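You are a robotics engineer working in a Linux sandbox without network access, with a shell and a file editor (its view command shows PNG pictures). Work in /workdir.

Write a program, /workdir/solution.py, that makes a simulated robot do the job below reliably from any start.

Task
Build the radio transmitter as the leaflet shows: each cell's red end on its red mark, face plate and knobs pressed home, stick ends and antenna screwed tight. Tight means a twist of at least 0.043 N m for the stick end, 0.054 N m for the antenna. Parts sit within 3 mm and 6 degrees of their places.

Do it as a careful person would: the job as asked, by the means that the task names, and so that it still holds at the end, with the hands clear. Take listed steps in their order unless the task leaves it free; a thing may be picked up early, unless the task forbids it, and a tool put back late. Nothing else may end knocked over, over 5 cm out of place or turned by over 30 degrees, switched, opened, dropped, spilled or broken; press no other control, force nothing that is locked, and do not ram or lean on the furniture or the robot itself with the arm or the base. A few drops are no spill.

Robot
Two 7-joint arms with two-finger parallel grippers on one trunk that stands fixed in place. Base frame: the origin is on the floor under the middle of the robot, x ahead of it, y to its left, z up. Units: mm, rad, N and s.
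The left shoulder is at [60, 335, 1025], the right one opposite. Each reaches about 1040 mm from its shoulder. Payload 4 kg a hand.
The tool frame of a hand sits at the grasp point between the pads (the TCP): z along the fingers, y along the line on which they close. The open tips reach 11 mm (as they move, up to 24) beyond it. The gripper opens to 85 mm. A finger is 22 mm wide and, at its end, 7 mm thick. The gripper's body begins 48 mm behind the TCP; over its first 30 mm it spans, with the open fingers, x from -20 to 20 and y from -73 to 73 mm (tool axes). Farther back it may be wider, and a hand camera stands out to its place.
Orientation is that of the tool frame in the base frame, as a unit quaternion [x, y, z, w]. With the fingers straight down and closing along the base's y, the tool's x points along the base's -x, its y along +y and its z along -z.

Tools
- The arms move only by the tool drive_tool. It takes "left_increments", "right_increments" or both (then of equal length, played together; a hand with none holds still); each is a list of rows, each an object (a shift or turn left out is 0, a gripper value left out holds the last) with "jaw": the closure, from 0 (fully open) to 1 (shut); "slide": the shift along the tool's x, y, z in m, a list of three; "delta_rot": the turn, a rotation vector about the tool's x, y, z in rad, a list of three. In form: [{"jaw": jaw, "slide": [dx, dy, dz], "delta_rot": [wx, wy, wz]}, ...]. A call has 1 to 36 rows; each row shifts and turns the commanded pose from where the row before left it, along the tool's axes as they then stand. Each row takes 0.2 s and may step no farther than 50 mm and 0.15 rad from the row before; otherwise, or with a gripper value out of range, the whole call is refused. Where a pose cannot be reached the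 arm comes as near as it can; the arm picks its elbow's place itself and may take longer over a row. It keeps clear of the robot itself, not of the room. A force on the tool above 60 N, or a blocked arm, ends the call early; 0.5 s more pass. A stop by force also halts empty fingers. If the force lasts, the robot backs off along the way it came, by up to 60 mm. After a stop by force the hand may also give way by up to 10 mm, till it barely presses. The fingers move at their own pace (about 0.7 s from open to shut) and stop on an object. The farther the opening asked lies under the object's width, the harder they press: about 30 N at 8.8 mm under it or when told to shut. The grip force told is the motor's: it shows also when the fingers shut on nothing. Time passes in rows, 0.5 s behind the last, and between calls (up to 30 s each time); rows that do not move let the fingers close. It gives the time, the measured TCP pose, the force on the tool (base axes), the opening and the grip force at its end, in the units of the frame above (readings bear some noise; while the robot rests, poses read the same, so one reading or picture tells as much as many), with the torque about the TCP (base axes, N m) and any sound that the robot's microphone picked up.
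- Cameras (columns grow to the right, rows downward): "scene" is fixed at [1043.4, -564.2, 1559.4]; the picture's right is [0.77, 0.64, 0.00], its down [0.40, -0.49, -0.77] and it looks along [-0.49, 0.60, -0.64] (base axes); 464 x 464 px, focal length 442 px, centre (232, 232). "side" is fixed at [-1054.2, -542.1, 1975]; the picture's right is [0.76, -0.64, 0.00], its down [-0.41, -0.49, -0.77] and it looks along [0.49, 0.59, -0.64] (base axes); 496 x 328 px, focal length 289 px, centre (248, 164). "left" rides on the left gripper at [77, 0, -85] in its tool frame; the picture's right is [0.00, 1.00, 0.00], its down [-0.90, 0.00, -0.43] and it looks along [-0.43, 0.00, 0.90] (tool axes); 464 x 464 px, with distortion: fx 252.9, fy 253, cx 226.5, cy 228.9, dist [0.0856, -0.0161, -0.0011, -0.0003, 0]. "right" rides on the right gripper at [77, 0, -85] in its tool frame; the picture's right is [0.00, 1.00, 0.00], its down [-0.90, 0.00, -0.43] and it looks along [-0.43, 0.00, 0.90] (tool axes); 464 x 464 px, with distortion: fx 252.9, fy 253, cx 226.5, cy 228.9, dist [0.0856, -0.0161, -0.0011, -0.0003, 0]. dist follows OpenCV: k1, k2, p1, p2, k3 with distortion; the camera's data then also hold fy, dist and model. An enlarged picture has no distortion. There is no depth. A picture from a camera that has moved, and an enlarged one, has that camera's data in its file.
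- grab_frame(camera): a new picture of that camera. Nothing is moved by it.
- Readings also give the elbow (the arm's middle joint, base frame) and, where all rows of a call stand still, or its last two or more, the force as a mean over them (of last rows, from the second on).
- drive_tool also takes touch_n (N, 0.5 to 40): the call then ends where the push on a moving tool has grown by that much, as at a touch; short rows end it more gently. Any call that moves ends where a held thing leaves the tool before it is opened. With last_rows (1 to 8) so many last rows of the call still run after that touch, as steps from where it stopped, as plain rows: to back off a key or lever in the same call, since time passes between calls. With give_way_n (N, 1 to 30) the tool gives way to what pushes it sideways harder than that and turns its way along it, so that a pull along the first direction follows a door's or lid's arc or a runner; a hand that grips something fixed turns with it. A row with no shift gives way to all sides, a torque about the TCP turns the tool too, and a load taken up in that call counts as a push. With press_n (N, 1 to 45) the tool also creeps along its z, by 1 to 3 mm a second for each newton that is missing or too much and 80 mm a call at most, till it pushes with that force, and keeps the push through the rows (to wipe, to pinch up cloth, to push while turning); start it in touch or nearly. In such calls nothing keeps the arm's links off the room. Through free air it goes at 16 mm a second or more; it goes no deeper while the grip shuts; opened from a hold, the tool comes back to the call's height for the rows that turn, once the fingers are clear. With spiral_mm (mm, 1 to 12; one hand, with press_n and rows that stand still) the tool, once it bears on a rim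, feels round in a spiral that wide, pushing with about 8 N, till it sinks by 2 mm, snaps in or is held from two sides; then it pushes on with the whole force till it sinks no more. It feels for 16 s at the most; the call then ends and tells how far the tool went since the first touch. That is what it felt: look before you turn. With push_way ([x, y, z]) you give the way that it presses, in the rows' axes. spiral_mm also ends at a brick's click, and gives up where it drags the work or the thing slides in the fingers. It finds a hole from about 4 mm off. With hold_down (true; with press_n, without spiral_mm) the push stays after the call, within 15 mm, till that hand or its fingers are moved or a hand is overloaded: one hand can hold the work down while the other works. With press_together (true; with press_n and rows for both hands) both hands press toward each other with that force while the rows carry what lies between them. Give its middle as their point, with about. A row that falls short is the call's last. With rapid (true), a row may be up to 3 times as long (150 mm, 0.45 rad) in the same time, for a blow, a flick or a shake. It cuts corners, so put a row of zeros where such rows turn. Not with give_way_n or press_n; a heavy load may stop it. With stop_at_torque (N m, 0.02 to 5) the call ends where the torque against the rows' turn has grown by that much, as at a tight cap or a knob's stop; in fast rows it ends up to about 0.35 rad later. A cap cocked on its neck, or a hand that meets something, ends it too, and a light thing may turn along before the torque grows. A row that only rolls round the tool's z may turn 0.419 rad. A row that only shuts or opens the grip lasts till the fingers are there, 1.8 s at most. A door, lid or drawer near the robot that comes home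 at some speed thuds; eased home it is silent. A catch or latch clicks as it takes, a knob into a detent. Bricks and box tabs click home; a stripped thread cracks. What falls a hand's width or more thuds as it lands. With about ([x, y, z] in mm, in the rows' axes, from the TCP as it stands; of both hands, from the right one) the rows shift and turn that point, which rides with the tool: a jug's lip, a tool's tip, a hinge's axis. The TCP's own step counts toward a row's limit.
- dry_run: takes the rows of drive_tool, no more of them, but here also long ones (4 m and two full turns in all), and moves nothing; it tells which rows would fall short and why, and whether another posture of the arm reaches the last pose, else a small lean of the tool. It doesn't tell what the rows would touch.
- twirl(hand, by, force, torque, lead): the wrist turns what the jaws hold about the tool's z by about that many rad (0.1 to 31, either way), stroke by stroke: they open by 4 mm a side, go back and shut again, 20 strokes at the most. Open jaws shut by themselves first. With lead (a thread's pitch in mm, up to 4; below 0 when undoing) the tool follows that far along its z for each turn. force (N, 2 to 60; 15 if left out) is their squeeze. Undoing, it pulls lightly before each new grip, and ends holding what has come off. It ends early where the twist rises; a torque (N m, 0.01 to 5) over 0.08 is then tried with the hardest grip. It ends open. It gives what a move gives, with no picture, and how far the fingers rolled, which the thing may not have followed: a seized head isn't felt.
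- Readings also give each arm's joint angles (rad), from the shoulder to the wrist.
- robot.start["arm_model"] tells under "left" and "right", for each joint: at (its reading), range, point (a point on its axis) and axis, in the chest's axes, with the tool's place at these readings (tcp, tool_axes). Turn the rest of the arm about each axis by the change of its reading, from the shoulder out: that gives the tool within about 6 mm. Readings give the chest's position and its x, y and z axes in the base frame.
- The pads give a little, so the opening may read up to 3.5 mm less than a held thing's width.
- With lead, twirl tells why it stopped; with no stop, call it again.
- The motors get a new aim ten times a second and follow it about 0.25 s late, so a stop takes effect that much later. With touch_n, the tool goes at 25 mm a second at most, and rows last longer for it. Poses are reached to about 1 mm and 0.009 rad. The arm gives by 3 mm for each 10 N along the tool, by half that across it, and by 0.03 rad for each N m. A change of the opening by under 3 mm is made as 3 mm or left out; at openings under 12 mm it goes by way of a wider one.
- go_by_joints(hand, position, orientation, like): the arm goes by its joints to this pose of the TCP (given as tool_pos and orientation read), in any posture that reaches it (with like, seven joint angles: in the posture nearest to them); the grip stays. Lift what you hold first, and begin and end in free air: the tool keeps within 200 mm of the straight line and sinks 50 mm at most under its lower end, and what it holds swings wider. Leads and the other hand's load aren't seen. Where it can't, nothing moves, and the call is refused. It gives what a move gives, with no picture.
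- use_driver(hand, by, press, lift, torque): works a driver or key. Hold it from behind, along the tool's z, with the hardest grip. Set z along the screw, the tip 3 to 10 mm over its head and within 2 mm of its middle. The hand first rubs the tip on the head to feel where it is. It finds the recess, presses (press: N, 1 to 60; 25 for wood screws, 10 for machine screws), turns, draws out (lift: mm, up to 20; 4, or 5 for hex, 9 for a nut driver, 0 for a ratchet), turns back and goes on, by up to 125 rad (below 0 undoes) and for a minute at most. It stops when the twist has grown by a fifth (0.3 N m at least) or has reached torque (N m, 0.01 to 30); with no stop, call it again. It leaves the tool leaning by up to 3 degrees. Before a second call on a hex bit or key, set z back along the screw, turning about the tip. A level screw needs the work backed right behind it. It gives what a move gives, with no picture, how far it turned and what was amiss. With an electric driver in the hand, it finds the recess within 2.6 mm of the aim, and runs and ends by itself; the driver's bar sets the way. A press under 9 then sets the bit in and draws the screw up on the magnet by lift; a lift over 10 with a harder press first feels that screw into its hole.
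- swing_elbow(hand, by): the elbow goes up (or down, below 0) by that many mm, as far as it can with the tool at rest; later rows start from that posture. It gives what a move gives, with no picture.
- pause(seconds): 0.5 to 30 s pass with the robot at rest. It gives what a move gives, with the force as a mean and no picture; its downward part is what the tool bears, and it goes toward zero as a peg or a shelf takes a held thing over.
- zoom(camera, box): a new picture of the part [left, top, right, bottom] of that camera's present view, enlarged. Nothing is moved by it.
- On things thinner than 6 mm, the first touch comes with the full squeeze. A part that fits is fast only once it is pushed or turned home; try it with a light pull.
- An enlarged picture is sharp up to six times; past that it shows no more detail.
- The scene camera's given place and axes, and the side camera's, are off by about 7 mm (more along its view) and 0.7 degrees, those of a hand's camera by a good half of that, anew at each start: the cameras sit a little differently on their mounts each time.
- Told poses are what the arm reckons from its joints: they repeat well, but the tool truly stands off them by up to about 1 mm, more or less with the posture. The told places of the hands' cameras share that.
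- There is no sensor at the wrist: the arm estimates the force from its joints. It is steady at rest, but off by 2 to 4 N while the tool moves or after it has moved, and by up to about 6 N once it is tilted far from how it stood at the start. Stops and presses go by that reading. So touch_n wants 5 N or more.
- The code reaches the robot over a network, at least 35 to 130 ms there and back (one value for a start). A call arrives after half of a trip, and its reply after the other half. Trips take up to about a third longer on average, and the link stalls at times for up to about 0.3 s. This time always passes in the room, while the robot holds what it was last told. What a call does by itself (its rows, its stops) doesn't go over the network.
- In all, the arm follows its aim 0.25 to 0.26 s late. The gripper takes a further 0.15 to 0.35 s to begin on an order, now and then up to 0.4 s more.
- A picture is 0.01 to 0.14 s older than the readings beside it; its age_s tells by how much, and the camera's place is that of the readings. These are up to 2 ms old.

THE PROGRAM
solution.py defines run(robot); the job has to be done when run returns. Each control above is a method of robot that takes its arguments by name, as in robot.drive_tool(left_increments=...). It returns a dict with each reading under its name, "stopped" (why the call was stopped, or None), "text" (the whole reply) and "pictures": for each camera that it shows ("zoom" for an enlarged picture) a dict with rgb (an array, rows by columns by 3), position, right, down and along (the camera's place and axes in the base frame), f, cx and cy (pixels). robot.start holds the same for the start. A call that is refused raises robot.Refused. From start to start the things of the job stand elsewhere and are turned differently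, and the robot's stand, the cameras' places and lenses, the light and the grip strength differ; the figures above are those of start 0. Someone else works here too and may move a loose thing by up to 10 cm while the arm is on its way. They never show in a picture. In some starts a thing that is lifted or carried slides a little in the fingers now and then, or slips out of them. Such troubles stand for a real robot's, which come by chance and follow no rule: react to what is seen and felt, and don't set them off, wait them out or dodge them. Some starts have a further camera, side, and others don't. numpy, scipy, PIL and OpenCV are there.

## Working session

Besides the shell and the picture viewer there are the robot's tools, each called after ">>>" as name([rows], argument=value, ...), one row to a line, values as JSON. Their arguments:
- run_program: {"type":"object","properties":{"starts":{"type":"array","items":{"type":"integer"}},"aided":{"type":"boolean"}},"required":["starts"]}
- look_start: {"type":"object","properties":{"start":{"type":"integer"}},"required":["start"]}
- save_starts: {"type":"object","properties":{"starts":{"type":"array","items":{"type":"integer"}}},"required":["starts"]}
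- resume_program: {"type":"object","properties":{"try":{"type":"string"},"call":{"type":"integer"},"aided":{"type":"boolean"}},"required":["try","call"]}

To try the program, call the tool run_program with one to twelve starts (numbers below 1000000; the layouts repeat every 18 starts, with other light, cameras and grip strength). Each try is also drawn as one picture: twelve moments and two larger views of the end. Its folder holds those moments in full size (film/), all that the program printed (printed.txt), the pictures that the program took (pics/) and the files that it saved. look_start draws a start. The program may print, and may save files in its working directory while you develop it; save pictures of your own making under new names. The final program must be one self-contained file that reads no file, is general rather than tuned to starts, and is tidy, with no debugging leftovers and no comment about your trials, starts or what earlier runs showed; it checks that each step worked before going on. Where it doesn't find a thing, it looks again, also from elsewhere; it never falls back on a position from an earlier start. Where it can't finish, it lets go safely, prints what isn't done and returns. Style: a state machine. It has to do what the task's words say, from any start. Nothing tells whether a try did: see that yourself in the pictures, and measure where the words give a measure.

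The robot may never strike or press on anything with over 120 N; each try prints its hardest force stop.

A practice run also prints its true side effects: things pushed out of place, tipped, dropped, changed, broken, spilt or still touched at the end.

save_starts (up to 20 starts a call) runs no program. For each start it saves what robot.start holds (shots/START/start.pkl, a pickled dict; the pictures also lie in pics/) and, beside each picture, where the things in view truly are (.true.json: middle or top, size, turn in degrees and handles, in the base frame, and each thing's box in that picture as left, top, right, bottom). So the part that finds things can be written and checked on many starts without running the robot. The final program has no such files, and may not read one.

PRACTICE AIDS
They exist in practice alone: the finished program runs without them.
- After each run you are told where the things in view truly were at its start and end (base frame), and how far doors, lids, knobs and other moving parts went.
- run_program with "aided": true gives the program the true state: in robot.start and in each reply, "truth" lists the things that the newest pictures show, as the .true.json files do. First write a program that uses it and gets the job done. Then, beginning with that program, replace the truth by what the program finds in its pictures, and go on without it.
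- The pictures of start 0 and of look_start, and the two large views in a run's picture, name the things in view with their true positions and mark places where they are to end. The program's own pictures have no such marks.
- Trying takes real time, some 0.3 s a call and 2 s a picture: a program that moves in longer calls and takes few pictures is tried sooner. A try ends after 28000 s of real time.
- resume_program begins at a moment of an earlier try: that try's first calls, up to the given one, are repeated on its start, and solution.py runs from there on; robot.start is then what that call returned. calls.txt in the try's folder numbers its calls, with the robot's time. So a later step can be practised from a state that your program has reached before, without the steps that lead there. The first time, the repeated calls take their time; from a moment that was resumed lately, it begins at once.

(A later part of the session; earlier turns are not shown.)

```bash
cd /workdir; cat src/f_plan.py src/g_crew.py
```

```text
# ---------------------------------------------------------------- planning

LEANS = np.arange(-13, 15) * 90 / 7
GOOD_ENOUGH, DETOUR = 5.0, 3.0
WIDE_GAP, NARROW_GAP, RELEASE_GAP, LEAST_GAP = 5.0, 2.5, 2.0, 1.2


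@dataclass
class Move:
    """One hand takes a thing at one tool pose and lets it go at another."""
    thing: Thing
    arm: Arm
    take: np.ndarray
    put: np.ndarray
    width: float
    gap: float          # between each open finger and the thing
    cost: float         # infinite if it can't be made
    to_seat: bool
    rise: float = 0.0   # how far over its place the thing has to be let go


def usual_holds(kind, axis):
    """Points for the pads to close on, how far the tips pass them, and how poor each such hold is."""
    heights = [kind.middle[2]] if axis is Z else kind.holds
    return [((*kind.solids[-1].mean(0)[:2], height), depth, 0.3 * i + 0.6 * j ** 2)
            for (i, height), (j, depth) in product(enumerate(heights), enumerate(kind.depths))]


def daring_holds(kind, axis):
    """The same for all the points of the thing's body at which it can be held at a pinch."""
    low, high = kind.body.min(0) + 3.5, kind.body.max(0) - 3.5
    free = (Z if kind.turns == ROUND else 1) * (1 - axis)
    spans = [np.linspace(a, b, int((b - a) / 9) + 2) if spread else [(a + b) / 2] for a, b, spread in zip(low, high, free)]
    depths = (4, 1.5) if free.any() else (4, 0, -4)
    return [(point, depth, norm(point - kind.middle) / 25 + (4 - depth) / 3) for point, depth in product(product(*spans), depths)]


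@cache
def grasps(kind, daring):
    """Tool poses in the kind's frame, the widths there, and how poor each grasp is."""
    found = []
    for axis, width in zip((X, Y, Z), kind.widths):
        endwise = axis is Z
        if not width or (endwise and kind is CELL and not daring):
            continue
        ahead = X if endwise else -Z
        signs = (1, -1) if endwise or kind.turns == 1 else (1,)
        leans = [0] if endwise and kind.turns == ROUND else LEANS
        for sign, lean, (point, depth, poor) in product(signs, leans, (daring_holds if daring else usual_holds)(kind, axis)):
            tool = shift(point) @ spin(axis, lean) @ frame(np.c_[np.cross(sign * axis, ahead), sign * axis, ahead], 0) \
                @ shift(0, 0, depth - tip_length(width))
            skin = moved(inv(tool), kind.skin)
            if ((skin[:, 2] < -42) & (abs(skin[:, 0]) < 24)).any():
                continue
            slant = float(tool[2, 0] * tool[2, 2])
            ways = (1, -1) if daring or (endwise and kind.turns == ROUND) \
                else (np.sign(slant),) * (kind.turns == ROUND and abs(slant) > 0.35)
            found.append((tool, width, poor))
            found += [(tool @ shift(way * (8 if daring else 3.5 + 0.65 * depth), 0, 0), width, 0.3 + 0.85 * poor + daring) for way in ways]
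    return tuple(map(np.array, zip(*found)))


def variants(kind, pose):
    """The poses that look the same as this one; of a round thing, the first has its y axis level."""
    if kind.turns == ROUND:
        pose = pose @ spin(Z, np.degrees(np.arctan2(pose[2, 1], pose[2, 0])))
    return np.array([pose @ spin(Z, 360 * i / kind.turns) for i in range(kind.turns)])


class Planner:
    """Finds the ways to move one thing among the others; a daring one tries far more grasps."""

    def __init__(self, arms, bench, thing, ignored=None, daring=False):
        self.arms, self.bench, self.thing, self.kind, self.daring = arms, bench, thing, thing.kind, daring
        self.poses, self.widths, self.poor = grasps(self.kind, daring)
        self.heights = bench.heights([other for other in bench.things if other not in (thing, ignored)])
        self.tight, self.roomy, self.coarse = (widened(self.heights, margin) for margin in (1, 4, 7))

    def fingers(self, heights, tools, width, gap):
        return self.bench.clearance(heights, tools, np.vstack([finger_points(width), finger_points(width + 2 * gap)]))

    def hover(self, pose, tools, width):
        """The tool poses raised till the finger tips are well clear of the thing at this pose."""
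        tips = moved(tools, oblong(11, width / 2 + 7, tip_length(width)))[..., 2].min(-1)
        risk = -self.bench.clearance(UNKNOWN, tools, hand_points(width + 10))
        lifted = tools.copy()
        lifted[..., 2, 3] += np.maximum(moved(pose, self.kind.points)[:, 2].max() + 14 - tips,
                                        np.maximum(risk, self.kind.entry + 18))
        return lifted

    def rise(self, tools, width, gap, drop):
        """How far each tool pose has to be raised for the fingers and the hand to stay free."""
        fingers = self.fingers(self.tight, tools, width, gap) - (2 if drop else 0.7)
        hand = self.bench.clearance(self.roomy, tools, hand_points(width + 2 * gap)) - 2
        return np.maximum(-np.minimum(fingers, hand), 0)

    def costs(self, pose, tools, width, gap, drop):
        """For each arm and tool pose, the cost of holding the thing so at this pose."""
        costs = np.array([arm.strain(tools) for arm in self.arms])
        use = np.isfinite(costs).any(0)
        rise = self.rise(tools[use], width, gap, drop)
        use[use], rise = rise <= drop, rise[rise <= drop]
        costs[:, ~use], tools = np.inf, tools[use]
        costs[:, use] = np.maximum(costs[:, use], [arm.strain(self.hover(pose, tools, width)) for arm in self.arms])
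        room = self.fingers(self.roomy, tools, width, gap) + rise
        hand, risk = (self.bench.clearance(heights, tools, hand_points(width + 2 * gap)) for heights in (self.coarse, UNKNOWN))
        sight = unit(tip_length(width) * Z - self.arms[0].mount[:3, 3]) @ tools[:, 2, :3].T
        costs[:, use] += 0.2 * rise + np.clip((2.5 - room) / 3, 0, 0.8) + np.clip((20 - hand) / 20, 0, 1) \
            + 2 * (hand + rise < 4) + np.maximum(10 - risk, 0) / 6 \
            + 1.2 * (1 + sight) + (angle_between(tools[:, :3, 2], -Z) / 50) ** 2 + 5 * abs(tools[:, 2, 1])
        return costs

    def options(self, pose, gap, drop=0.0):
        """The costs by arm, grasp and variant of holding the thing at this pose, and the tool poses."""
        tools = variants(self.kind, pose) @ self.poses[:, None]
        costs = np.full((len(self.arms), *tools.shape[:2]), np.inf)
        likely = (tools[..., 2, 2] < -0.56) & (abs(tools[..., 2, 1]) < (0.72 if self.daring else 0.42))
        for width in np.unique(self.widths):
            use = likely & (self.widths == width)[:, None]
            if use.any():
                costs[:, use] = self.costs(pose, tools[use], width, gap, drop)
        return costs, tools

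    def stations(self):
        """Poses at free spots of the board where the thing may be set down."""
        kind, stations = self.kind, []
        room = cv2.distanceTransform(np.uint8(self.heights == 0), cv2.DIST_L2, 3)
        worth = np.where(room > min(kind.size / 2, 25) + 10, np.minimum(room, 40) - 0.03 * abs(CELL_Y) - 0.08 * CELL_X, -np.inf)
        rests = [*kind.rests[:2], *[FLIPPED] * (kind.turns == ROUND and kind.mark is not None),
                 *[frame(self.thing.pose[:3, :3], 0)] * self.daring]
        turns = [spin(Z, yaw) @ rest for rest in rests
                 for yaw in (np.arange(0, 360 / kind.turns, 15) if abs(rest[2, 2]) > 0.99 else range(0, 360, 30))]
        for _ in range(0 if kind is PLATE else 6):
            cell = np.unravel_index(worth.argmax(), GRID)
            if np.isfinite(worth[cell]):
                spot = np.array([CELL_X[cell], CELL_Y[cell], 0])
                worth[np.hypot(CELL_X - spot[0], CELL_Y - spot[1]) < 75] = -np.inf
                for turn in turns:
                    foot = np.r_[at(turn, kind.middle)[:2], moved(turn, kind.points)[:, 2].min()]
                    if self.bench.clearance(self.roomy, self.bench.board @ shift(spot - foot) @ turn, kind.points) > -1:
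                        stations.append(self.bench.board @ shift(spot - foot) @ turn)
        return stations

    def takes(self, gap, failures):
        """The options where the thing lies; tool poses like those that have failed cost more."""
        costs, tools = self.options(self.thing.pose, gap)
        for failure in failures:
            likeness = np.einsum('...ij,ij', tools[..., :3, :3], failure[:3, :3]) - 3
            costs += 2.5 * np.exp(6 * likeness - norm(tools[..., :3, 3] - failure[:3, 3], axis=-1) / 25)
        return costs + self.poor[:, None], tools

    def cheapest(self, start, targets, onward, gap):
        totals = start[0].min(2) + np.array([costs.min(2) for costs, _ in targets]) + np.reshape(onward, (-1, 1, 1))
        target, arm, grasp = np.unravel_index(totals.argmin(), totals.shape)
        take, put = (tools[grasp, costs[arm, grasp].argmin()] for costs, tools in (start, targets[target]))
        return Move(self.thing, self.arms[arm], take, put, self.widths[grasp], gap, totals.min(), onward[target] == 0)

    def to_seat(self, seat, gap, failures):
        """The first move on the cheapest way to the seat, with up to two stops between."""
        start, targets = self.takes(gap, failures), [self.options(seat, RELEASE_GAP, self.kind.drop)]
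        move = self.cheapest(start, targets, [0], gap)
        if move.cost < GOOD_ENOUGH or not np.isfinite(start[0]).any():
            return move
        targets += [self.options(station, WIDE_GAP) for station in self.stations()]
        costs = np.array([costs.min(2) for costs, _ in targets])
        links = np.array([(cost + costs + self.poor).min((1, 2)) for cost in costs]) + DETOUR
        onward = np.r_[0, links[1:, 0]]
        return self.cheapest(start, targets, np.r_[0, (links[1:] + onward).min(1)], gap)

    def away_from(self, point, distance, gap, failures):
        """A move that takes the thing to a free spot so far from the point, where it rests much as it does now."""
        costs, tools = self.takes(gap, failures)
        best = np.argsort(costs.min((0, 2)))[:40]
        self.poses, self.widths, self.poor = self.poses[best], self.widths[best], self.poor[best]
        stations = [pose for pose in self.stations() if np.isfinite(costs).any() and norm(pose[:2, 3] - point[:2]) > distance]
        onward = [DETOUR + abs(pose[2, 2] - self.thing.pose[2, 2]) + 2 * (0.1 < abs(pose[2, 2]) < 0.99) for pose in stations]
        targets = [self.options(pose, WIDE_GAP, 3 * self.daring) for pose in [*stations, self.thing.pose]]
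        return self.cheapest((costs[:, best], tools[best]), targets, [*onward, np.inf], gap)

    def upright_grips(self, seat, gap):
        """The options at the seat that grip the thing near its top, with little lean."""
        costs, tools = self.options(seat, gap)
        good = (self.poses[:, 2, 2] < -0.75) & (self.widths == self.kind.widths[1])
        return np.where(good[:, None], costs + self.poor[:, None], np.inf), tools

    def stroke(self, seat):
        """The arm, the tool pose and the angle of the best clockwise stroke about the seat's axis."""
        costs, tools = self.upright_grips(seat, 4)
        best = (np.inf, None, None, None)
        for steps in range(2, 8):
            totals = np.max([np.roll(costs, i, 2) for i in range(steps + 1)], 0) + 16 / steps
            arm, grasp, variant = np.unravel_index(totals.argmin(), totals.shape)
            if totals.min() < best[0]:
                best = (totals.min(), self.arms[arm], tools[grasp, variant], steps * 360 / ROUND)
        if best[1] is None:
            raise Setback(f'no hand can turn the {self.kind.name}')
        return best[1:]

    def push(self, seat):
        """The arm and the tool pose at which the shut finger tips bear on the top of the seated thing."""
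        costs, tools = self.upright_grips(seat, RELEASE_GAP)
        costs = costs + 8 * (1 + tools[..., 2, 2])
        if not np.isfinite(costs.min()):
            raise Setback(f'no hand can press the {self.kind.name}')
        arm, grasp, variant = np.unravel_index(costs.argmin(), costs.shape)
        tool, knob = tools[grasp, variant], self.kind.solids[-1]
        corner = at(tool, [-8.5 * np.clip(tool[2, 0] / 0.15, -1, 1), 0, tip_length(0)])
        return self.arms[arm], shift(at(seat, [*knob.mean(0)[:2], knob[:, 2].max()]) - corner) @ tool


def possible_moves(arms, bench, thing, seat, failures):
    """Moves that bring the thing nearer to its seat, take a neighbour out of its way, or get it out of a tight spot."""
    def distance(other):
        return min(norm(other.middle - thing.middle), norm(other.middle - seat[:3, 3]))

    for gap in (WIDE_GAP, NARROW_GAP):
        yield Planner(arms, bench, thing).to_seat(seat, gap, failures)
    neighbours = sorted((other for other in bench.things if not other.fitted and other is not thing and distance(other) < 135), key=distance)
    for other in neighbours:
        if np.isfinite(Planner(arms, bench, thing, other).to_seat(seat, NARROW_GAP, failures).cost):
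            for gap in (WIDE_GAP, NARROW_GAP):
                yield Planner(arms, bench, other).away_from(thing.middle, 140, gap, failures)
    for gap in (NARROW_GAP, LEAST_GAP):
        yield Planner(arms, bench, thing, daring=True).away_from(thing.middle, 40, gap, failures)


def next_move(arms, bench, thing, seat, failures):
    for move in possible_moves(arms, bench, thing, seat, failures):
        if np.isfinite(move.cost):
            return move
    raise Setback(f'there is no way to take hold of the {thing.kind.name}')

# ---------------------------------------------------------------- getting about and looking

OPEN = 85.0
LADEN_HEIGHT, EMPTY_HEIGHT, JUMP_HEIGHT = 60, 100, 190
FACING_DOWN = spin(Y, -25) @ spin(Z, 180) @ FLIPPED
# roll, heading and lean of the tool, and the camera's distance
CASE_VIEWS = [(180, 0, 25, 270), (90, -20, 25, 300), (10, 0, 12, 300), (260, -20, 25, 300)]


def slanted(degrees, count=8):
    """Downward directions that lean by this much to all sides."""
    return unit(ring(np.tan(np.radians(degrees)), -1, count))


class Crew:
    """Both arms at the bench: one works while the other rests."""

    def __init__(self, robot):
        self.arms = [Arm(robot, side) for side in ('left', 'right')]
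        self.bench = self.busy = None
        self.load = self.hold = None  # the thing in the busy hand, and its pose in the tool's frame

    def bulk(self, *widths):
        """Points on the hand at these openings, and on its load."""
        points = [part(width) for width in widths for part in (finger_points, hand_points)]
        return np.vstack(points + ([moved(self.hold, self.load.kind.skin)] if self.load else []))

    def roof(self):
        """The heights that a hand has to stay over on its way."""
        things = [thing for thing in self.bench.things if thing is not self.load]
        return np.maximum(widened(self.bench.heights(things), 12), UNKNOWN) + 8

    def over(self, heights, pose, points):
        return shift(0, 0, max(-self.bench.clearance(heights, pose, points), 0)) @ pose

    def travel(self, arm, goal, width=None):
        """Takes the hand up, across and down to the goal; on the way it opens to this width."""
        if self.busy not in (arm, None):
            self.withdraw()
        self.busy = arm
        width = width or arm.width
        roof, points = self.roof(), self.bulk(arm.width, width)
        cruise = 0 if norm((goal - arm.aim)[:3, 3]) < 110 else LADEN_HEIGHT if self.load else EMPTY_HEIGHT
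        opening = [width] * bool(abs(width - arm.width) > 1.5)
        for extra in range(0, 151, 25):
            heights = np.maximum(roof + extra, cruise)
            start, end = (arm.drawn_in(self.over(heights, pose, points)) for pose in (arm.aim, goal))
            path = arm.glide(start, end)
            if path is None:
                break
            if self.bench.clearance(roof, np.array(path), points).min() > -4:
                arm.follow(line(arm.aim, start) + opening + path + line(end, goal))
                return
        heights = np.full(GRID, JUMP_HEIGHT)
        start, end = (arm.drawn_in(self.over(heights, pose, np.zeros((1, 3)))) for pose in (arm.aim, goal))
        arm.follow(line(arm.aim, start) + opening)
        try:
            arm.jump(end)
        except Setback:
            arm.fly(arm.drawn_in(frame(arm.rest[:3, :3], (start + end + arm.rest)[:3, 3] / 3)))
            arm.fly(end)
        arm.go(goal)

    def stand_off(self, arm, tool, distance):
        """Takes the open hand to where it looks at what it would hold at this tool pose."""
        self.travel(arm, arm.drawn_in(self.over(self.roof(), tool @ shift(0, 0, -distance), self.bulk(OPEN))), OPEN)

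    def put_down(self):
        """Lowers the load, if there is one, till it rests on something, and lets it go."""
        if self.load:
            self.load = None
            self.busy.go(shift(0, 0, -200) @ self.busy.aim, 4, touch_n=6)
            self.busy.grip(self.busy.width + 10)

    def withdraw(self):
        if self.busy and self.bench:
            self.travel(self.busy, self.busy.rest, OPEN)

    def viewpoint(self, point, directions, distance, arms=None):
        """The arm and the tool pose that see the point best along one of these directions, or None."""
        heights = self.bench.heights([thing for thing in self.bench.things if norm(thing.middle - point) > 12])
        rays = point - np.arange(14, 140, 4.0)[:, None] * unit(directions)[:, None]
        hidden = self.bench.clearance(heights, np.eye(4), rays) < 0
        roof, points, best = self.roof(), self.bulk(OPEN), (np.inf, None)
        for arm, (direction, blocked) in product(arms or self.arms, zip(directions, hidden)):
            tools = arm.viewpoints(point, direction, distance)
            costs = arm.strain(tools) + 0.3 * abs(arm.chain.posture(tools)[0][:, 4:] - arm.joints[4:]).sum(1) \
                + np.where(self.bench.clearance(roof, tools, points) < 0, np.inf, 0) + (arm is not self.busy) + 5 * blocked
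            if costs.min() < best[0]:
                best = (costs.min(), (arm, tools[costs.argmin()]))
        return best[1]

    def look(self, point, directions, size, distance=240, arms=None):
        """An enlarged picture of the point along one of these directions, or None if no hand gets there."""
        found = self.viewpoint(point, directions, distance, arms)
        if found is None:
            return None
        self.travel(*found, OPEN)
        return self.busy.picture(point, size)

    def overview(self, spot):
        """A picture of all that lies round this spot of the board."""
        goal = shift(at(self.bench.board, [*spot, 200])) @ FACING_DOWN
        arm = min(self.arms, key=lambda arm: arm.strain(goal) + (arm is not self.busy))
        self.travel(arm, arm.drawn_in(goal), OPEN)
        return arm.picture()

    def calibrate(self):
        """Finds the case, and where each camera truly sits on its hand; gives the pictures of the case."""
        for arm in self.arms:
            arm.jump(arm.rest)
        self.bench = self.busy = None
        cases, views = [], []
        for arm in self.arms:
            goal = shift(560, 200 * arm.outward, 950) @ FACING_DOWN
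            self.travel(arm, goal) if self.bench else arm.fly(goal)
            self.busy, fingers = arm, []
            for width, size in ((14, 70), (OPEN, 135)):
                arm.grip(width)
                fingers.append(arm.picture(arm.pose[:3, 3], size))
            fit_mount(arm, fingers)
            self.bench = self.bench or Bench(self.find_case(arm))
            views = self.case_views(arm)
            cases.append(fit_mount_and_case(arm, fingers, views, self.bench.case))
        self.bench = Bench(blend(*cases, 0.5))
        for arm, case in zip(self.arms, cases):
            arm.correct((self.bench.case - case)[:3, 3])
        return views

    def find_case(self, arm):
        for x, y in product((600, 520, 680), (40, 200, -120)):
            arm.fly(arm.drawn_in(shift(x, y * arm.outward, 960) @ FACING_DOWN))
            view = arm.picture()
            score, pose = max((search(view, FRAMES, height) for height in range(704, 801, 8)), key=score_of)
            if score > FOUND:
                return pose
        raise Setback('the case is not to be seen')

    def case_views(self, arm):
        middle, views = at(self.bench.case, [0, 0, 18]), []
        for roll, heading, lean, distance in CASE_VIEWS:
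            turn = spin(Z, arm.outward * heading) @ spin(Y, -lean) @ spin(Z, arm.outward * (roll - heading)) @ FLIPPED
            goal = shift(middle - at(turn @ arm.mount @ spin(X, 8), distance * Z)) @ turn
            if np.isfinite(arm.chain.strain(goal)):
                self.travel(arm, goal)
                views.append(arm.picture(middle, 250))
        return views


def finger_sights(fingers, mount):
    return [(view, finger_patches(min(view.width, OPEN)), lambda x: inv(mount(x)), lambda _, points: True)
            for view in fingers]


def fit_mount(arm, fingers):
    """Corrects the camera's place on the hand till the fingers are where the pictures show them."""
    across = np.arange(-14, 15)
    tools = scatter(inv(arm.told_mount), across, across, np.arange(-18, 19, 1.5), [-1, 0, 1])
    scores = sum(agreement(view, patches, tools, 0.5) for view, patches, _, _ in finger_sights(fingers, None))
    guess = inv(tools[scores.argmax()])
    x, support = align(finger_sights(fingers, lambda x: nudge(x) @ guess), [3, 3, 3, 0.4, 0.4, 0.4], (1.5, 1.2, 1, 0.7, 0.5))
    arm.mount = nudge(x) @ guess
    if support < 0.4:
        raise Setback(f'the {arm.side} camera does not show its fingers')


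def fit_mount_and_case(arm, fingers, views, guess):
    """Turns the camera about the fingers till all its pictures agree on one pose of the case, and gives that."""
    if len(views) < 2:
        raise Setback(f'the {arm.side} camera does not get round the case')
    across, first = np.arange(-10, 11), arm.mount
    cases = scatter(guess, across, across, [-8, -4, 0, 4, 8], [-2, -1, 0, 1, 2])
    guess = cases[agreement(views[0], FRAMES, inv(views[0].camera) @ cases, 0.8).argmax()]

    def mount(x):
        return about([11, 0, 5], nudge(x[:6])) @ first

    def case(x):
        return guess @ nudge([*x[6:9], 0, 0, x[9]])

    sights = [(view, CASE, lambda x, tool=view.tool: inv(tool @ mount(x)) @ case(x), View.shows) for view in views]
    x, support = align(finger_sights(fingers, mount) + sights, [0.03] * 3 + [1, 1, 1, 5, 5, 5, 2], (4, 3, 3, 2, 1.5, 1, 0.7))
    if support < 0.5:
        raise Setback(f'the {arm.side} camera does not show the case')
    arm.mount = mount(x)
    wood = moved(case(x), corners(range(-150, 111, 10), (-104, -100, 100, 104), [0]))
    arm.balance = np.float32(WOOD / np.nanmedian(np.vstack([view.colours(wood) for view in views]), axis=0))
    return case(x)


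def red_ends(views, case):
    """For each cell's bay, to which side along the case's y its red mark lies."""
    def redness(bay, side):
        mark = moved(case, corners(range(-6, 7, 2), range(-4, 5, 2), [10]) + [bay[0], bay[1] + 27 * side, 0])
        red, green, _ = np.nanmean(np.vstack([view.colours(mark) for view in views]), axis=0)
        return red / green

    return [max((-1, 1), key=lambda side: redness(bay, side)) for bay in BAYS]
```

```bash
cd /workdir; cat src/h_job.py
```

```text
# ---------------------------------------------------------------- the job

PATIENCE = 14  # moves and setbacks that one step may take
# spots of the board to look from, and whether to look into the case and off the board too
SURVEY_SPOTS = [((-135 if i % 2 else -70, y), False) for i, y in enumerate((220, 110, 0, -110, -220, -220, -110, 0, 110, 220))] \
    + [((x, side * y), True) for x, side in ((-30, -1), (-200, 1)) for y in (-290, -145, 0, 145, 290)]
SMALL_KINDS = (GIMBAL, ANTENNA, CELL, DISPLAY, RADIO, MENU_KNOB, STICK_END, TRIM_KNOB)


class State(Enum):
    CALIBRATE = auto()
    CHOOSE = auto()
    SURVEY = auto()
    INSPECT = auto()
    PLAN = auto()
    PICK = auto()
    CARRY = auto()
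    SET_DOWN = auto()
    INSERT = auto()
    PRESS = auto()
    SCREW = auto()
    TEST = auto()
    CHECK = auto()
    REVIEW = auto()
    RECOVER = auto()
    FINISH = auto()
    DONE = auto()


@dataclass(eq=False)
class Step:
    """A step of the leaflet: a kind of part, its seat in the case, and how far the work on it has come."""
    kind: Kind
    seat: np.ndarray
    thing: Thing = None
    turns: float = 0.0  # that are left to screw
    fastened: bool = False
    tries: int = 0

    @property
    def done(self):
        return self.thing is not None and self.thing.fitted


def deviation(thing, seat):
    """How far the thing stands beside and over its seat, and by how many degrees it is turned from it."""
    kind = thing.kind
    way = thing.middle - at(seat, kind.middle)
    if kind.turns == ROUND:
        angle = angle_between(thing.pose[:3, 2], seat[:3, 2])
    else:
        angle = min(np.degrees(norm(turn_of(inv(pose) @ thing.pose))) for pose in variants(kind, seat))
    return norm(way[:2]), way[2], angle


def frame_size(kind):
    """The side of a picture that shows this kind with some room round it."""
    return 1.3 * kind.size + 45


class Job:
    def __init__(self, robot):
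        self.robot, self.crew = robot, Crew(robot)
        self.steps, self.step, self.move, self.target = [], Step(None, None), None, None
        self.tried, self.lost = [], []  # grasps that have led nowhere so far; things that were not where they seemed
        self.reviewed = False

    @property
    def bench(self):
        return self.crew.bench

    @property
    def seat(self):
        return self.bench.case @ self.step.seat

    def planner(self, thing):
        return Planner(self.crew.arms, self.bench, thing)

    def run(self):
        state = State.CALIBRATE
        while state is not State.DONE:
            try:
                state = getattr(self, state.name.lower())()
            except (Setback, ValueError, self.robot.Refused) as setback:
                print(f'{state.name.lower()}: {setback}')
                self.step.tries += 1
                state = State.RECOVER if self.step.tries <= PATIENCE else State.FINISH

    # ------------------------------------------------------------ finding out

    def calibrate(self):
        views = self.crew.calibrate()
        self.steps = [Step(kind, seat) for kind, seat in leaflet(red_ends(views, self.bench.case))]
        return State.CHOOSE

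    def choose(self):
        step = next((step for step in self.steps if not step.done), None)
        if step is None:
            return State.FINISH if self.reviewed else State.REVIEW
        if step is not self.step:
            self.step, self.tried = step, []
        if step.thing not in self.bench.things:
            loose = [thing for thing in self.bench.things if thing.kind is step.kind and not thing.fitted]
            if not loose:
                return State.SURVEY
            step.thing = min(loose, key=lambda thing: norm(thing.middle - self.seat[:3, 3]))
        if step.kind is PLATE and not self.reviewed and deviation(step.thing, self.seat)[0] > 150:
            return State.REVIEW
        return State.INSPECT

    def missing(self, kind):
        return sum(step.kind is kind for step in self.steps) > sum(thing.kind is kind for thing in self.bench.things)

    def lose(self, thing):
        """The thing is not where it was, so nothing is known any more of those that lie loose."""
        self.lost.append(thing)
        self.bench.things = [other for other in self.bench.things if other.fitted]
        raise Setback(f'the {thing.kind.name} is not where it was')

    def survey(self):
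        for spot, thorough in SURVEY_SPOTS:
            if any(self.missing(step.kind) for step in self.steps):
                view = self.crew.overview(spot)
                if self.missing(PLATE):
                    self.find_plate(view)
                for kind in SMALL_KINDS:
                    for point in self.bench.leads(view, kind, thorough):
                        if self.missing(kind):
                            self.follow_lead(view.arm, kind, point)
        if not any(thing.kind is self.step.kind and not thing.fitted for thing in self.bench.things):
            self.step.tries += 3
            raise Setback(f'the {self.step.kind.name} is not to be seen')
        return State.CHOOSE

    def find_plate(self, view):
        score, pose = max((search(view, PLATE.outlines[1:], self.bench.case[2, 3] + height) for height in range(-12, 49, 12)),
                          key=score_of)
        if score > FOUND:
            for degrees in (18, 8):
                starts = [pose] + tilts(Thing(PLATE, pose), degrees)
                pose, _ = max((fit([view], PLATE.outlines, start, ASKEW, (6, 4, 3, 2, 1)) for start in starts),
                              key=lambda found: found[1])
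            self.bench.things.append(Thing(PLATE, pose))

    def follow_lead(self, arm, kind, point):
        """Takes note of a thing of this kind near the point, if a closer look shows one that could be there."""
        bench = self.bench
        view, floor = arm.picture(point, frame_size(kind)), bench.floor()
        score, thing = bench.recognise([view], kind, point, floor)[0]
        shown = view.shows(moved(inv(view.camera) @ thing.pose, kind.skin)).mean()
        doubt = 0.15 * sum(other.kind is kind and norm(other.middle - thing.middle) < 20 for other in self.lost)
        if score * shown > SURE + min(doubt, 0.3) and bench.clearance(floor, thing.pose, (kind.points + kind.middle) / 2) > -6 \
                and all(norm(thing.middle - other.middle) > 10 for other in bench.things):
            bench.things.append(thing)

    def inspect(self):
        self.examine(self.step.thing)
        return State.PLAN

    def examine(self, thing):
        """Finds just how the thing lies, from two sides, and from more while it may be the other way round."""
        crew = self.crew
        kind, point, floor = thing.kind, thing.middle, self.bench.floor(thing)
        size = frame_size(kind)
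        first = crew.look(point, slanted(14), size)
        if first is None:
            self.lose(thing)
        others = np.vstack([slanted(14), slanted(28)])
        others = others[angle_between(others, point - first.camera[:3, 3]) > 25]
        views = [view for view in (first, crew.look(point, others, size, arms=[first.arm])) if view]
        ways = self.bench.weigh(views, thing, floor)
        if ways[0][0] < CERTAIN:
            ways = self.bench.recognise(views, kind, point, floor, [ways[0][1].pose])
        if ways[0][0] < SURE:
            self.lose(thing)
        for facing in [way.pose[:3, :3] @ kind.mark.facing for _, way in ways if kind.mark]:
            if len(ways) > 1 and abs(facing[2]) < 0.7:
                directions = np.vstack([slanted(45, 16), slanted(58, 16)])
                view = crew.look(point, directions[unit(directions) @ facing < -0.6], size, 210, [first.arm])
                views += [view] * bool(view)
                ways = self.bench.weigh(views, ways[0][1], floor)
        thing.pose = ways[0][1].pose

    def plan(self):
        step = self.step
        kind, (beside, over, angle) = step.kind, deviation(step.thing, self.seat)
        in_line = beside < 3.5 and angle < 5
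        if in_line and (over < 0.45 * kind.entry if kind.fastening == 'set' else step.fastened and over < 3):
            return self.accept()
        step.tries += 1
        if step.tries > PATIENCE:
            return State.FINISH
        if in_line and over < kind.spare + 0.5 * kind.entry and kind.fastening != 'set':
            return State[kind.fastening.upper()]
        self.move = next_move(self.crew.arms, self.bench, step.thing, self.seat, self.tried)
        if self.move.thing is not step.thing:
            self.examine(self.move.thing)
            self.move = next_move(self.crew.arms, self.bench, step.thing, self.seat, self.tried)
        self.tried.append(self.move.take)
        return State.PICK

    def locate_case(self, view):
        """Follows the case, which may slide a little in its nest; the fitted plate stands for it."""
        crew, bench = self.crew, self.bench
        plate = next((thing for thing in bench.things if thing.kind is PLATE and thing.fitted), None)
        outlines, base = (PLATE.outlines, plate.pose) if plate else (CASE, bench.case)
        load = crew.load and Thing(crew.load.kind, view.tool @ crew.hold)
        heights = widened(bench.heights([thing for thing in bench.things if thing is not crew.load]), 2)
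        pose, support = refit(view, outlines, base, IN_NEST, bench.sight(heights, load))
        if support > 0.45:
            bench.move_case(pose @ inv(base))

    def locate_load(self, view):
        """Finds how the thing sits in the fingers, in which it may have slid or turned."""
        crew = self.crew
        kind, middle = crew.load.kind, at(crew.hold, crew.load.kind.middle)
        murk = cv2.erode(view.map('black'), np.ones((7, 7), np.uint8)) * (kind.colour == 'black')
        good = 0.55 if kind is ANTENNA else SURE  # it hardly stands out from the black fingers

        def shows(_, local):
            return view.shows(local, True) & (view.read(murk, view.pixels(local)) < 0.5)

        def attempt(x, z, turn):
            guess = view.tool @ shift(x, 0, z) @ about(middle, spin(Y, turn)) @ crew.hold
            return fit([view], kind.outlines, guess, IN_HAND, axes=view.tool, shows=shows)

        pose, support = attempt(0, 0, 0)
        if support < good:
            others = (attempt(*slip) for slip in product((-5, 0, 5), (0, 5), (-12, 0, 12)))
            pose, support = max((pose, support + 0.15), *others, key=lambda found: found[1])
        if support < good - 0.12:
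            raise Setback(f'the {kind.name} does not sit in the fingers as it should')
        crew.hold = inv(view.tool) @ pose

    # ------------------------------------------------------------ handling

    def pick(self):
        move, crew = self.move, self.crew
        arm, thing, kind = move.arm, move.thing, move.thing.kind
        self.target = inv(self.bench.case) @ move.put @ inv(move.take) @ thing.pose
        if kind is PLATE:
            crew.stand_off(arm, move.put, 80)
            self.locate_case(arm.picture(self.seat[:3, 3], 230))
        crew.stand_off(arm, move.take, 45)
        view = arm.picture(thing.middle, frame_size(kind))
        pose, support = refit(view, kind.outlines, thing.pose, NEARBY, self.bench.sight(self.bench.floor(thing)))
        if support < 0.5:
            self.lose(thing)
        move.take, thing.pose = pose @ inv(thing.pose) @ move.take, pose
        hover, opening = self.planner(thing).hover(pose, move.take, move.width), move.width + 2 * move.gap
        crew.travel(arm, hover, opening)
        if arm.go(move.take, 4, touch_n=7):
            arm.go(move.take, 2, touch_n=7)
        if arm.pose[2, 3] < move.take[2, 3] + 3.5:
            arm.grip(0)
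        if not arm.holds(move.width) or arm.width > opening - 2:
            arm.follow([opening + 3] + line(arm.aim, hover))
            raise Setback(f'the fingers did not close on the {kind.name}')
        error = (inv(arm.pose) @ move.take)[:3, 3]
        crew.load, crew.hold = thing, shift(error * [1, 0, 1]) @ inv(move.take) @ pose
        self.step.fastened = False
        arm.go(hover, 12)
        return State.CARRY

    def put_pose(self):
        """The tool pose that brings the held thing to where it is meant to go."""
        return self.bench.case @ self.target @ inv(self.crew.hold)

    def carry(self):
        """Takes the thing over its place, and corrects for what the camera shows there."""
        move, crew = self.move, self.crew
        arm, kind, planner = move.arm, move.thing.kind, self.planner(move.thing)

        def hover():
            return planner.hover(self.bench.case @ self.target, self.put_pose(), move.width)

        crew.travel(arm, hover())
        for _ in range(4):
            view = arm.picture(at(arm.pose @ crew.hold, kind.middle), max(frame_size(kind), 125))
            self.locate_load(view)
            if move.to_seat and kind is not PLATE:
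                self.locate_case(view)
            move.rise = self.planner(move.thing).rise(self.put_pose(), move.width, 1, kind.drop)
            if move.to_seat and move.rise > kind.drop + 2:
                raise Setback(f'the {kind.name} has slid too far in the fingers')
            change = inv(arm.pose) @ hover()
            arm.go(hover(), 15)
            if norm(change[:3, 3]) < 3.5 and norm(turn_of(change)) < 0.06:
                break
        return State.INSERT if move.to_seat else State.SET_DOWN

    def let_go(self, gap):
        crew, move = self.crew, self.move
        arm, thing = move.arm, move.thing
        thing.pose, crew.load = arm.pose @ crew.hold, None
        arm.release(move.width + 2 * gap)
        arm.go(self.planner(thing).hover(thing.pose, arm.aim, move.width), 15)

    def lower(self, tool):
        """Sets the held thing down by feel, at about this tool pose."""
        self.move.arm.go(shift(0, 0, 10) @ tool, 4, touch_n=7) or self.move.arm.go(shift(0, 0, -1) @ tool, 1.5, touch_n=5)
        self.let_go(self.move.gap)

    def set_down(self):
        self.lower(self.put_pose())
        self.tried = []
        return State.INSPECT

    def insert(self):
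        move, arm, kind = self.move, self.move.arm, self.step.kind
        level = shift(0, 0, kind.spare) @ self.put_pose()
        arm.heard, self.reviewed = '', False

        def entered():
            way = (arm.pose - level)[:3, 3]
            return 'snap' in arm.heard or (way[2] < max(0.5 * kind.entry, move.rise + 1.5) and norm(way[:2]) < 6)

        arm.settle(shift(0, 0, kind.entry + 4) @ level)
        arm.go(shift(0, 0, move.rise - 0.5) @ level, 1.5, touch_n=6)
        if not entered():
            arm.press(8)
        if not entered():
            arm.press(12, spiral_mm=4)
        if not arm.holds(move.width):
            raise Setback(f'the {kind.name} has left the fingers')
        if not entered():
            arm.go(shift(0, 0, 15) @ arm.aim, 8)
            raise Setback(f'the {kind.name} does not go in')
        sunk = level[2, 3] + move.rise - arm.pose[2, 3]
        if move.rise and sunk > 1.2:
            arm.go(shift(0, 0, sunk) @ arm.aim)
        self.step.turns = kind.thread[0]
        if kind.fastening == 'press':
            arm.press_home()
        self.let_go(RELEASE_GAP)
        self.step.fastened = kind.fastening == 'set' or (kind.fastening == 'press' and 'snap' in arm.heard)
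        return State.CHECK if self.step.fastened else State[kind.fastening.upper()]

    def press(self):
        """Presses the part home with the shut finger tips."""
        step = self.step
        arm, tool = self.planner(step.thing).push(self.seat)
        self.crew.travel(arm, shift(0, 0, 16) @ tool, 10)
        arm.grip(0)
        arm.heard = ''
        if arm.go(shift(0, 0, -6) @ tool, 2, touch_n=6):
            arm.press_home()
        step.fastened = 'snap' in arm.heard or abs(arm.pose[2, 3] - tool[2, 3]) < 2
        arm.go(shift(0, 0, 25) @ tool, 10)
        if not step.fastened:
            raise Setback(f'the {step.kind.name} does not snap in')
        return State.CHECK

    def screw(self):
        """Turns the part down its thread and somewhat farther; once it is tight, the pads slip on it."""
        arm, tool, angle = self.planner(self.step.thing).stroke(self.seat)
        self.turn(arm, tool, angle, int(np.ceil((self.step.turns + 0.5) * 360 / angle)))
        return State.TEST

    def turn(self, arm, tool, angle, count):
        """Makes so many clockwise strokes from this tool pose; the first ones press the part onto its thread."""
        step, bench, kind = self.step, self.bench, self.step.kind
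        pitch, width = kind.thread[1], kind.widths[1]
        hover = self.planner(step.thing).hover(shift(0, 0, kind.spare) @ self.seat, tool, width)
        tool = inv(self.seat) @ tool
        self.crew.travel(arm, hover, width + 8)
        self.locate_case(arm.picture(step.thing.middle, 150))
        for stroke in range(count):
            arc = [self.seat @ shift(0, 0, step.turns * pitch) @ spin(Z, -turn) @ tool
                   for turn in np.linspace(0, angle, int(angle / 8) + 2)]
            if stroke == 0 and arm.go(arc[0], 3, touch_n=7) and arm.pose[2, 3] > arc[0][2, 3] + 3:
                raise Setback(f'the fingers do not get round the {kind.name}')
            if stroke < 3 and step.turns:
                arm.follow([arc[0], 0])
                arm.press(4, arc[1:])
            else:
                arm.follow([arc[0], 0] + arc[1:])
            gripped = arm.holds(width)
            arm.follow([width + 8] + arc[-2::-1])
            if not gripped:
                raise Setback(f'the {kind.name} is not between the fingers')
            step.turns = max(step.turns - angle / 360, 0)
        arm.go(hover, 15)

    def test(self):
        """The part is tight if its flutes stay where they are through a stroke that would put them out of step."""
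        step, crew, kind = self.step, self.crew, self.step.kind
        step.thing.pose = self.seat
        arm, tool, angle = self.planner(step.thing).stroke(self.seat)
        pitch, point = 360 / kind.flutes[0], at(self.seat, [0, 0, 10])
        viewpoint = crew.viewpoint(point, np.vstack([slanted(45, 12), slanted(55, 12)]), 190, [arm])
        if viewpoint is None:
            raise Setback(f'the {kind.name} cannot be seen from the side')

        def pattern():
            crew.travel(*viewpoint, OPEN)
            return flute_pattern(arm.picture(point, 70), kind, self.seat)

        before = pattern()
        self.turn(arm, tool, (angle // pitch - 1 / 3) * pitch, 1)
        step.fastened = pattern() @ before > 0.3
        if not step.fastened:
            step.turns = 1.0
            raise Setback(f'the {kind.name} is not tight yet')
        return State.CHECK

    # ------------------------------------------------------------ making sure

    def seated(self, view, step):
        """Whether the picture shows the step's part in its seat, the right way round."""
        kind, seat, shows = step.kind, self.bench.case @ step.seat, self.bench.sight(self.bench.floor(step.thing))
        pose, support = refit(view, kind.outlines, seat, IN_SEAT, shows)
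        beside, over, angle = deviation(Thing(kind, pose), seat)
        twins = (fit([view], kind.outlines, pose @ about(kind.middle, twin), IN_SEAT, shows=shows) for twin in kind.twins)
        return support > 0.5 and np.hypot(beside, over) < 3 and angle < 5 and mark_evidence([view], Thing(kind, pose)) >= 0 \
            and all(other < support + 0.15 for _, other in twins)

    def accept(self):
        self.step.thing.pose, self.step.thing.fitted = self.seat, True
        return State.CHOOSE

    def check(self):
        kind = self.step.kind
        self.step.thing.pose = self.seat
        view = self.crew.look(self.step.thing.middle, slanted(25), frame_size(kind), 210, [self.crew.busy])
        if view is None or not self.seated(view, self.step):
            raise Setback(f'the {kind.name} does not seem to be in its place')
        return self.accept()

    def review(self):
        """Looks over the inner parts before the plate hides them, and over the outer ones at the end."""
        self.reviewed = True
        plate = next(i for i, step in enumerate(self.steps) if step.kind is PLATE)
        view = self.crew.look(at(self.bench.case, [0, 0, 25]), slanted(12), 240, 300)
        if view:
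            self.locate_case(view)
            steps = self.steps[plate:] if self.steps[plate].done else self.steps[:plate]
            for step in [step for step in steps if not self.seated(view, step)]:
                step.thing.fitted = False
        return State.CHOOSE

    def recover(self):
        """Puts back what the hand still holds, and takes the step up again."""
        crew, move = self.crew, self.move
        if crew.load:
            move.arm.grip(0)
            if not move.arm.holds(move.width):
                crew.load = None
                self.lose(move.thing)
            crew.travel(move.arm, self.planner(move.thing).hover(move.thing.pose, move.take, move.width))
            self.lower(move.take)
        return State.CHOOSE if self.steps else State.CALIBRATE

    def finish(self):
        """Lets go of all, clears the hands away, and tells what is not done."""
        crew = self.crew
        for action in (self.recover, crew.put_down, crew.withdraw):
            try:
                action()
            except (Setback, ValueError, self.robot.Refused) as setback:
                print(f'finish: {setback}')
        undone = [step.kind.name for step in self.steps if not step.done] if self.steps else ['all parts']
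        print('Not fitted: ' + ', '.join(undone) if undone else 'The transmitter is built.')
        return State.DONE


def run(robot):
    Job(robot).run()
```

```bash
cd /workdir; cat dev/wrap.py dev/dropper.py dev/lib.py dev/t44.py dev/seg2.sh dev/ed.py; ls runs | tail -20
```

```text
# ================= dev only
import pickle, time, traceback
np.set_printoptions(precision=1, suppress=True, linewidth=220)
class Dev:
    log=None; time=0; truth=[]; hook=None; calls=0; replay=False
def L(*a):
    print(*a, file=Dev.log, flush=True)
def D(p): return '%s y%.1f t%.1f'%(p[:3,3],np.degrees(np.arctan2(p[1,0],p[0,0])),angle_between(p[:3,2],Z))
def TR(kind,point):
    c=[t for t in Dev.truth or [] if kind.name in t['name']]
    if not c: return ''
    t=min(c,key=lambda t:norm(t['centre']-point)); return 'TRUE d%s y%.0f t%.0f'%(point-t['centre'],t['yaw'],t['tilt'])
class Recorder:
    def __init__(s,robot):
        s.r=robot; s.Refused=robot.Refused; s.start=robot.start; s.f=None if Dev.replay else open('rec.pkl','wb')
        if s.f: pickle.dump(dict(robot.start),s.f)
    def __getattr__(s,name):
        def call(**kw):
            Dev.calls+=1
            try: r=getattr(s.r,name)(**kw)
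            except s.Refused as e:
                if s.f: pickle.dump((name,str(e)),s.f); s.f.flush()
                raise
            if s.f:
                q=dict(r); q['pictures']={k:dict(p,rgb=cv2.imencode('.png',p['rgb'])[1]) for k,p in (r.get('pictures') or {}).items()}
                pickle.dump((name,q),s.f); s.f.flush()
            Dev.time=r.get('time',Dev.time)
            if r.get('truth'): Dev.truth=r['truth']
            Dev.last=r
            return r
        return call
def wrap(owner,name,after):
    f=owner[name] if isinstance(owner,dict) else getattr(owner,name)
    def g(*a,**k):
        r=f(*a,**k); after(r,*a,**k); return r
    if isinstance(owner,dict): owner[name]=g
    else: setattr(owner,name,g)
def state_logger(name):
    f=getattr(Job,name)
    def g(s):
        L('%s #%d t%.0f %s'%(name.upper(),Dev.calls,Dev.time,s.step.kind.name if s.step.kind else ''))
        try: return f(s)
        except Setback as e: L('  SETBACK',e); raise
        except Exception as e: L('  ERROR',traceback.format_exc()); raise
    setattr(Job,name,g)
for _s in State:
    if _s is not State.DONE: state_logger(_s.name.lower())
_follow=Arm.follow
def follow(s,steps,**o):
    goal=([p for p in steps if np.ndim(p)] or [s.aim])[-1]; h=s.heard
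    try: return _follow(s,steps,**o)
    finally:
        r=Dev.last; ex=[l for l in r['text'].split('\n') if l and not l.startswith(('left_','right_','time','chest','left joints','right joints'))]
        L('    .%s n%d %s e%s a%.1f F%s w%.1f %s %s'%(s.side[0],len(steps),s.pose[:3,3],(s.pose-goal)[:3,3],np.degrees(norm(turn_of(inv(goal)@s.pose))),np.array(r.get(s.side+'_ft_force')),s.width,' '.join('%s=%s'%(k[:5],v) for k,v in o.items() if k!='push_way'),' | '.join(e[:70] if 'commanded pose now' in e else e[:200] for e in ex)))
Arm.follow=follow
wrap(Arm,'jump',lambda r,s,*g:L('    .%s JUMP %s'%(s.side[0],s.pose[:3,3])))
G=globals()
def after_fit(r,views,outlines,pose,spread,*a,depth=2,**k):
    import sys
    who=sys._getframe(depth).f_code.co_name
    if who in('pick','locate_case','seated','attempt','flute_pattern'):
        c=np.vstack([o.points for o in outlines]).mean(0); kind=[q for q in SMALL_KINDS+(PLATE,) if q.outlines is outlines]
        L('   fit %s %s sup %.2f d%s r%s'%(who,kind[0].name if kind else 'case',r[1],at(r[0],c)-at(pose,c),np.degrees(turn_of(r[0]@inv(pose)))),TR(kind[0],at(r[0],kind[0].middle)) if kind else '')
        if Dev.hook: Dev.hook(who,views,outlines,r[0],k.get('shows',View.shows),r[1])
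wrap(G,'fit',after_fit)
wrap(G,'refit',lambda r,view,outlines,pose,spread,shows:after_fit(r,[view],outlines,pose,spread,shows=shows,depth=3))
def after_ways(r,s,views,kind,*a):
    kind=getattr(kind,'kind',kind)
    L('   ways',kind.name,len(views),' ; '.join('%.2f %s'%(sc,D(shift(t.middle)@frame(t.pose[:3,:3],0))) for sc,t in r),TR(kind,r[0][1].middle))
    if Dev.hook: Dev.hook('ways',views,kind.outlines,r[0][1].pose,View.shows,r[0][0])
wrap(Bench,'weigh',after_ways)
wrap(G,'next_move',lambda m,*a:L('   move %s %s w%d gap%.1f c%.1f seat=%s lean %.0f>%.0f take%s put%s'%(m.thing.kind.name,m.arm.side,m.width,m.gap,m.cost,m.to_seat,angle_between(m.take[:3,2],-Z),angle_between(m.put[:3,2],-Z),m.take[:3,3],m.put[:3,3])))
wrap(G,'fit_mount_and_case',lambda r,arm,f,v,g:L('   mount',arm.side,len(v),(inv(arm.told_mount)@arm.mount)[:3,3],np.degrees(turn_of(inv(arm.told_mount)@arm.mount)),'case',D(r),'bal',1/arm.balance))
wrap(Planner,'rise',lambda r,s,tools,*a:np.ndim(tools)==2 and L('   rise %.1f'%r))
wrap(G,'red_ends',lambda r,*a:L('   red',r))
def after_pattern(r,*a):
    L('   pattern corr %.2f peak %d'%(r@getattr(Dev,'pat',r),round(abs(np.fft.rfft(r,2000))[20:].argmax()*2*np.pi/2000/(1.8/99)+20*2*np.pi/2000/(1.8/99)))); Dev.pat=r
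wrap(G,'flute_pattern',after_pattern)
def pack(view):
    a=view.arm
    return dict(rgb=cv2.imencode('.png',view.rgb.astype(np.uint8))[1],tool=view.tool,f=view.f,centre=view.centre,width=view.width,mount=a.mount,balance=a.balance,side=a.side)
def keep(who,s,views,load=None,**k):
    if Dev.replay: return
    with open('harvest.pkl','ab') as f: pickle.dump(dict(who=who,views=[pack(v) for v in views],case=s.case.copy(),board=s.board.copy(),things=[(t.kind.name,t.pose.copy(),t.fitted,t is load) for t in s.things],truth=Dev.truth,call=Dev.calls,**k),f)
wrap(Bench,'weigh',lambda r,s,views,thing,floor:len(views)>1 and keep('inspect',s,views,kind=thing.kind.name,start=thing.pose.copy(),res=[(a,t.pose.copy()) for a,t in r]))
wrap(Bench,'recognise',lambda r,s,views,kind,point,floor,*a:len(views)==1 and keep('lead',s,views,kind=kind.name,point=point.copy(),res=[(a,t.pose.copy()) for a,t in r]))
wrap(Job,'find_plate',lambda r,s,view:keep('plate',s.bench,[view]))
_pm=possible_moves
def possible_moves(arms,bench,thing,seat,failures):
    keep('plan',bench,[],thing,seat=seat,failures=failures); return _pm(arms,bench,thing,seat,failures)
_run=run
def run(robot):
    Dev.log=Dev.log or open('log.txt','w'); t0=time.time()
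    try: _run(Recorder(robot))
    finally: L('END t%.0f calls %d real %.0f cpu %.0f'%(Dev.time,Dev.calls,time.time()-t0,time.process_time()))

# ---- dev only: lets parts fall on their way, to practise recovery
_rng=np.random.default_rng(int(time.time()*1000)%2**31); _seen=set(); DROP_P=0.6
_carry=Job.carry
def _dropping(s):
    if id(s.step) not in _seen and s.move.to_seat:
        _seen.add(id(s.step))
        if _rng.random()<(0.3 if s.step.kind is PLATE else DROP_P): Dev.drop=s.move.width
    try: return _carry(s)
    finally: Dev.drop=None
Job.carry=_dropping
_getattr=Recorder.__getattr__
def _ga(s,name):
    call=_getattr(s,name)
    def g(**kw):
        if name=='drive_tool' and getattr(Dev,'drop',None):
            key=[k for k in kw if k.endswith('increments')][0]; rows=kw[key]
            if len(rows)>2:
                i=int(_rng.integers(len(rows)//4,len(rows))); rows=[dict(r) for r in rows[:i+3]]
                rows[i]['jaw']=float(max(1-(Dev.drop+14)/85,0)); Dev.drop=None
                L('   DEV DROP at row',i,'of',len(kw[key]))
                r=dict(call(**{key:rows[:33]+[{'slide':[0,0,0]}]*3})); r['stopped']='dev drop'; return r
        return call(**kw)
    return g
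Recorder.__getattr__=_ga
import glob,pickle,types,sys
for f in sorted(glob.glob('/workdir/src/*.py')): exec(compile(open(f).read(),f,'exec'),globals())
sys.path.insert(0,'/workdir/dev')
from sheet import sheet
np.set_printoptions(precision=2, suppress=True, linewidth=220)
KINDS={k.name:k for k in SMALL_KINDS+(PLATE,)}
def unpack(d):
    v=View.__new__(View); v.arm=types.SimpleNamespace(mount=d['mount'],balance=d['balance'],side=d['side'])
    v.rgb=cv2.imdecode(d['rgb'],1).astype(np.float32); v.tool,v.f,v.centre,v.width=d['tool'],d['f'],d['centre'],d['width']; v.maps,v.hands={},{}
    return v
def entries(pat='023*'):
    for f in sorted(glob.glob('/workdir/bench/h2_%s.pkl'%pat)):
        for e in pickle.load(open(f,'rb')):
            e['run']=f.split('start')[1][:-4]; yield e
def harvest(pat,who):
    for f in sorted(glob.glob('/workdir/runs/%s/harvest.pkl'%pat)):
        out={}
        with open(f,'rb') as g:
            while True:
                try: e=pickle.load(g)
                except EOFError: break
                e['run']=f.split('/')[-2]
                if e['who']==who: out[e['call'] if who=='inspect' else len(out)]=e
        yield from out.values()
def bench_of(e):
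    b=Bench(e['board']); b.case=e['case']; load=None
    for n,p,fit_,held in e['things']:
        t=Thing(KINDS[n],p,fit_); b.things.append(t)
        if held: load=t
    return b,load
def truth(e,name,near=None):
    c=[t for t in e['truth'] if name in t['name']]
    return c and (c[0] if near is None else min(c,key=lambda t:norm(t['centre']-near)))
def show(v,outlines=(),pose=None,shows=None,k=1.5):
    im=cv2.resize(np.ascontiguousarray((255*(v.rgb/255)**0.8).astype(np.uint8)[:,:,::-1]),None,fx=k,fy=k,interpolation=cv2.INTER_CUBIC)
    if outlines:
        for _,P,px,n in trace(v,outlines,inv(v.camera)@pose,shows or View.shows):
            for p in px: cv2.circle(im,tuple(((p+0.5)*k*16-8).astype(int).tolist()),18,(0,255,255),-1,cv2.LINE_AA,4)
    return im
class FR:
    def __init__(s): s.start=pickle.load(open('/workdir/shots/0/start.pkl','rb'))
def td(t): return 'lean%.0f%s r%.0f'%(angle_between(t[:3,2],-Z),'f' if t[2,0]>0.05 else 'n' if t[2,0]<-0.05 else '',np.degrees(np.arcsin(abs(t[2,1]))))
def case_of(name):
    e=pickle.load(open('/workdir/bench/p_%s.pkl'%name,'rb')); b,thing=bench_of(e); R=FR()
    return [Arm(R,s) for s in('left','right')],b,thing,e['seat']
def md(m): return '%s %s w%d g%.1f %s>%s c%.1f seat=%s put%s'%(m.thing.kind.name,m.arm.side[0],m.width,m.gap,td(m.take),td(m.put),m.cost,m.to_seat,np.round(m.put[:3,3]))
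# t44.py RUNPAT who kind lo hi [near]: recorded results drawn on their views
exec(open('/workdir/dev/lib.py').read())
ims=[]
for spec in sys.argv[1:]:
    pat,who,kind,lo,hi,*near=spec.split(':')
    for e in harvest('*'+pat,who):
        if kind in e['kind'] and int(lo)<=e['call']<=int(hi):
            k=KINDS[e['kind']]; s,p=e['res'][0]; t=truth(e,k.name,at(p,k.middle)); b,_=bench_of(e)
            if near and (not t or norm(t['centre']-at(p,k.middle))>float(near[0])): continue
            for v in e['views']: ims.append(('%s %d %.2f t%.0f/%s'%(e['run'][-2:],e['call'],s,angle_between(p[:3,2],Z),t and t['tilt']),show(unpack(v),k.outlines,p,b.sight(b.floor()))))
n=len(ims); nc=2 if n<=4 else 3 if n<=9 else 4 if n<=16 else 5 if n<=25 else 6
print(n); sheet('/workdir/v/a.png',ims[:36],min(nc,n),min(696,1500//nc))
#!/bin/sh
# like seg.sh, but only the leads that score or lie near the truth
W=400 /workdir/dev/seg.sh "$@" | sed 's/ stops so far: [0-9]*//' | grep -vE '^ \.[lr] n[0-9]+ .* w[0-9.]+ *$' | python3 -c "
import sys,re
for l in sys.stdin:
    m=re.match(r' ways (.*) 1 (-?[\d.]+) .*TRUE d\[(.*?)\]',l)
    if m:
        d=sum(float(x)**2 for x in m[3].split())**.5; s=float(m[2])
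        if (s>0.7 and d<4) or (s<0.66 and d>35): continue
    if re.match(r' (rise|fit locate_case|fit find)',l): continue
    print(l.rstrip()[:${W:-170}])
"
def sub(f,a,b,n=1):
    import glob
    f=glob.glob('/workdir/src/%s_*.py'%f)[0] if len(f)==1 else f
    s=open(f).read(); assert s.count(a)>=1,(f,a); assert n==0 or s.count(a)==n,(f,a,s.count(a)); open(f,'w').write(s.replace(a,b))
025_start76
025_start77
025_start78
025_start80
025_start81
025_start82
025_start84
025_start85
025_start87
025_start88
026_start90
026_start91
026_start93
026_start94
027_start92
027_start95
027_start96
027_start97
027_start98
027_start99
```

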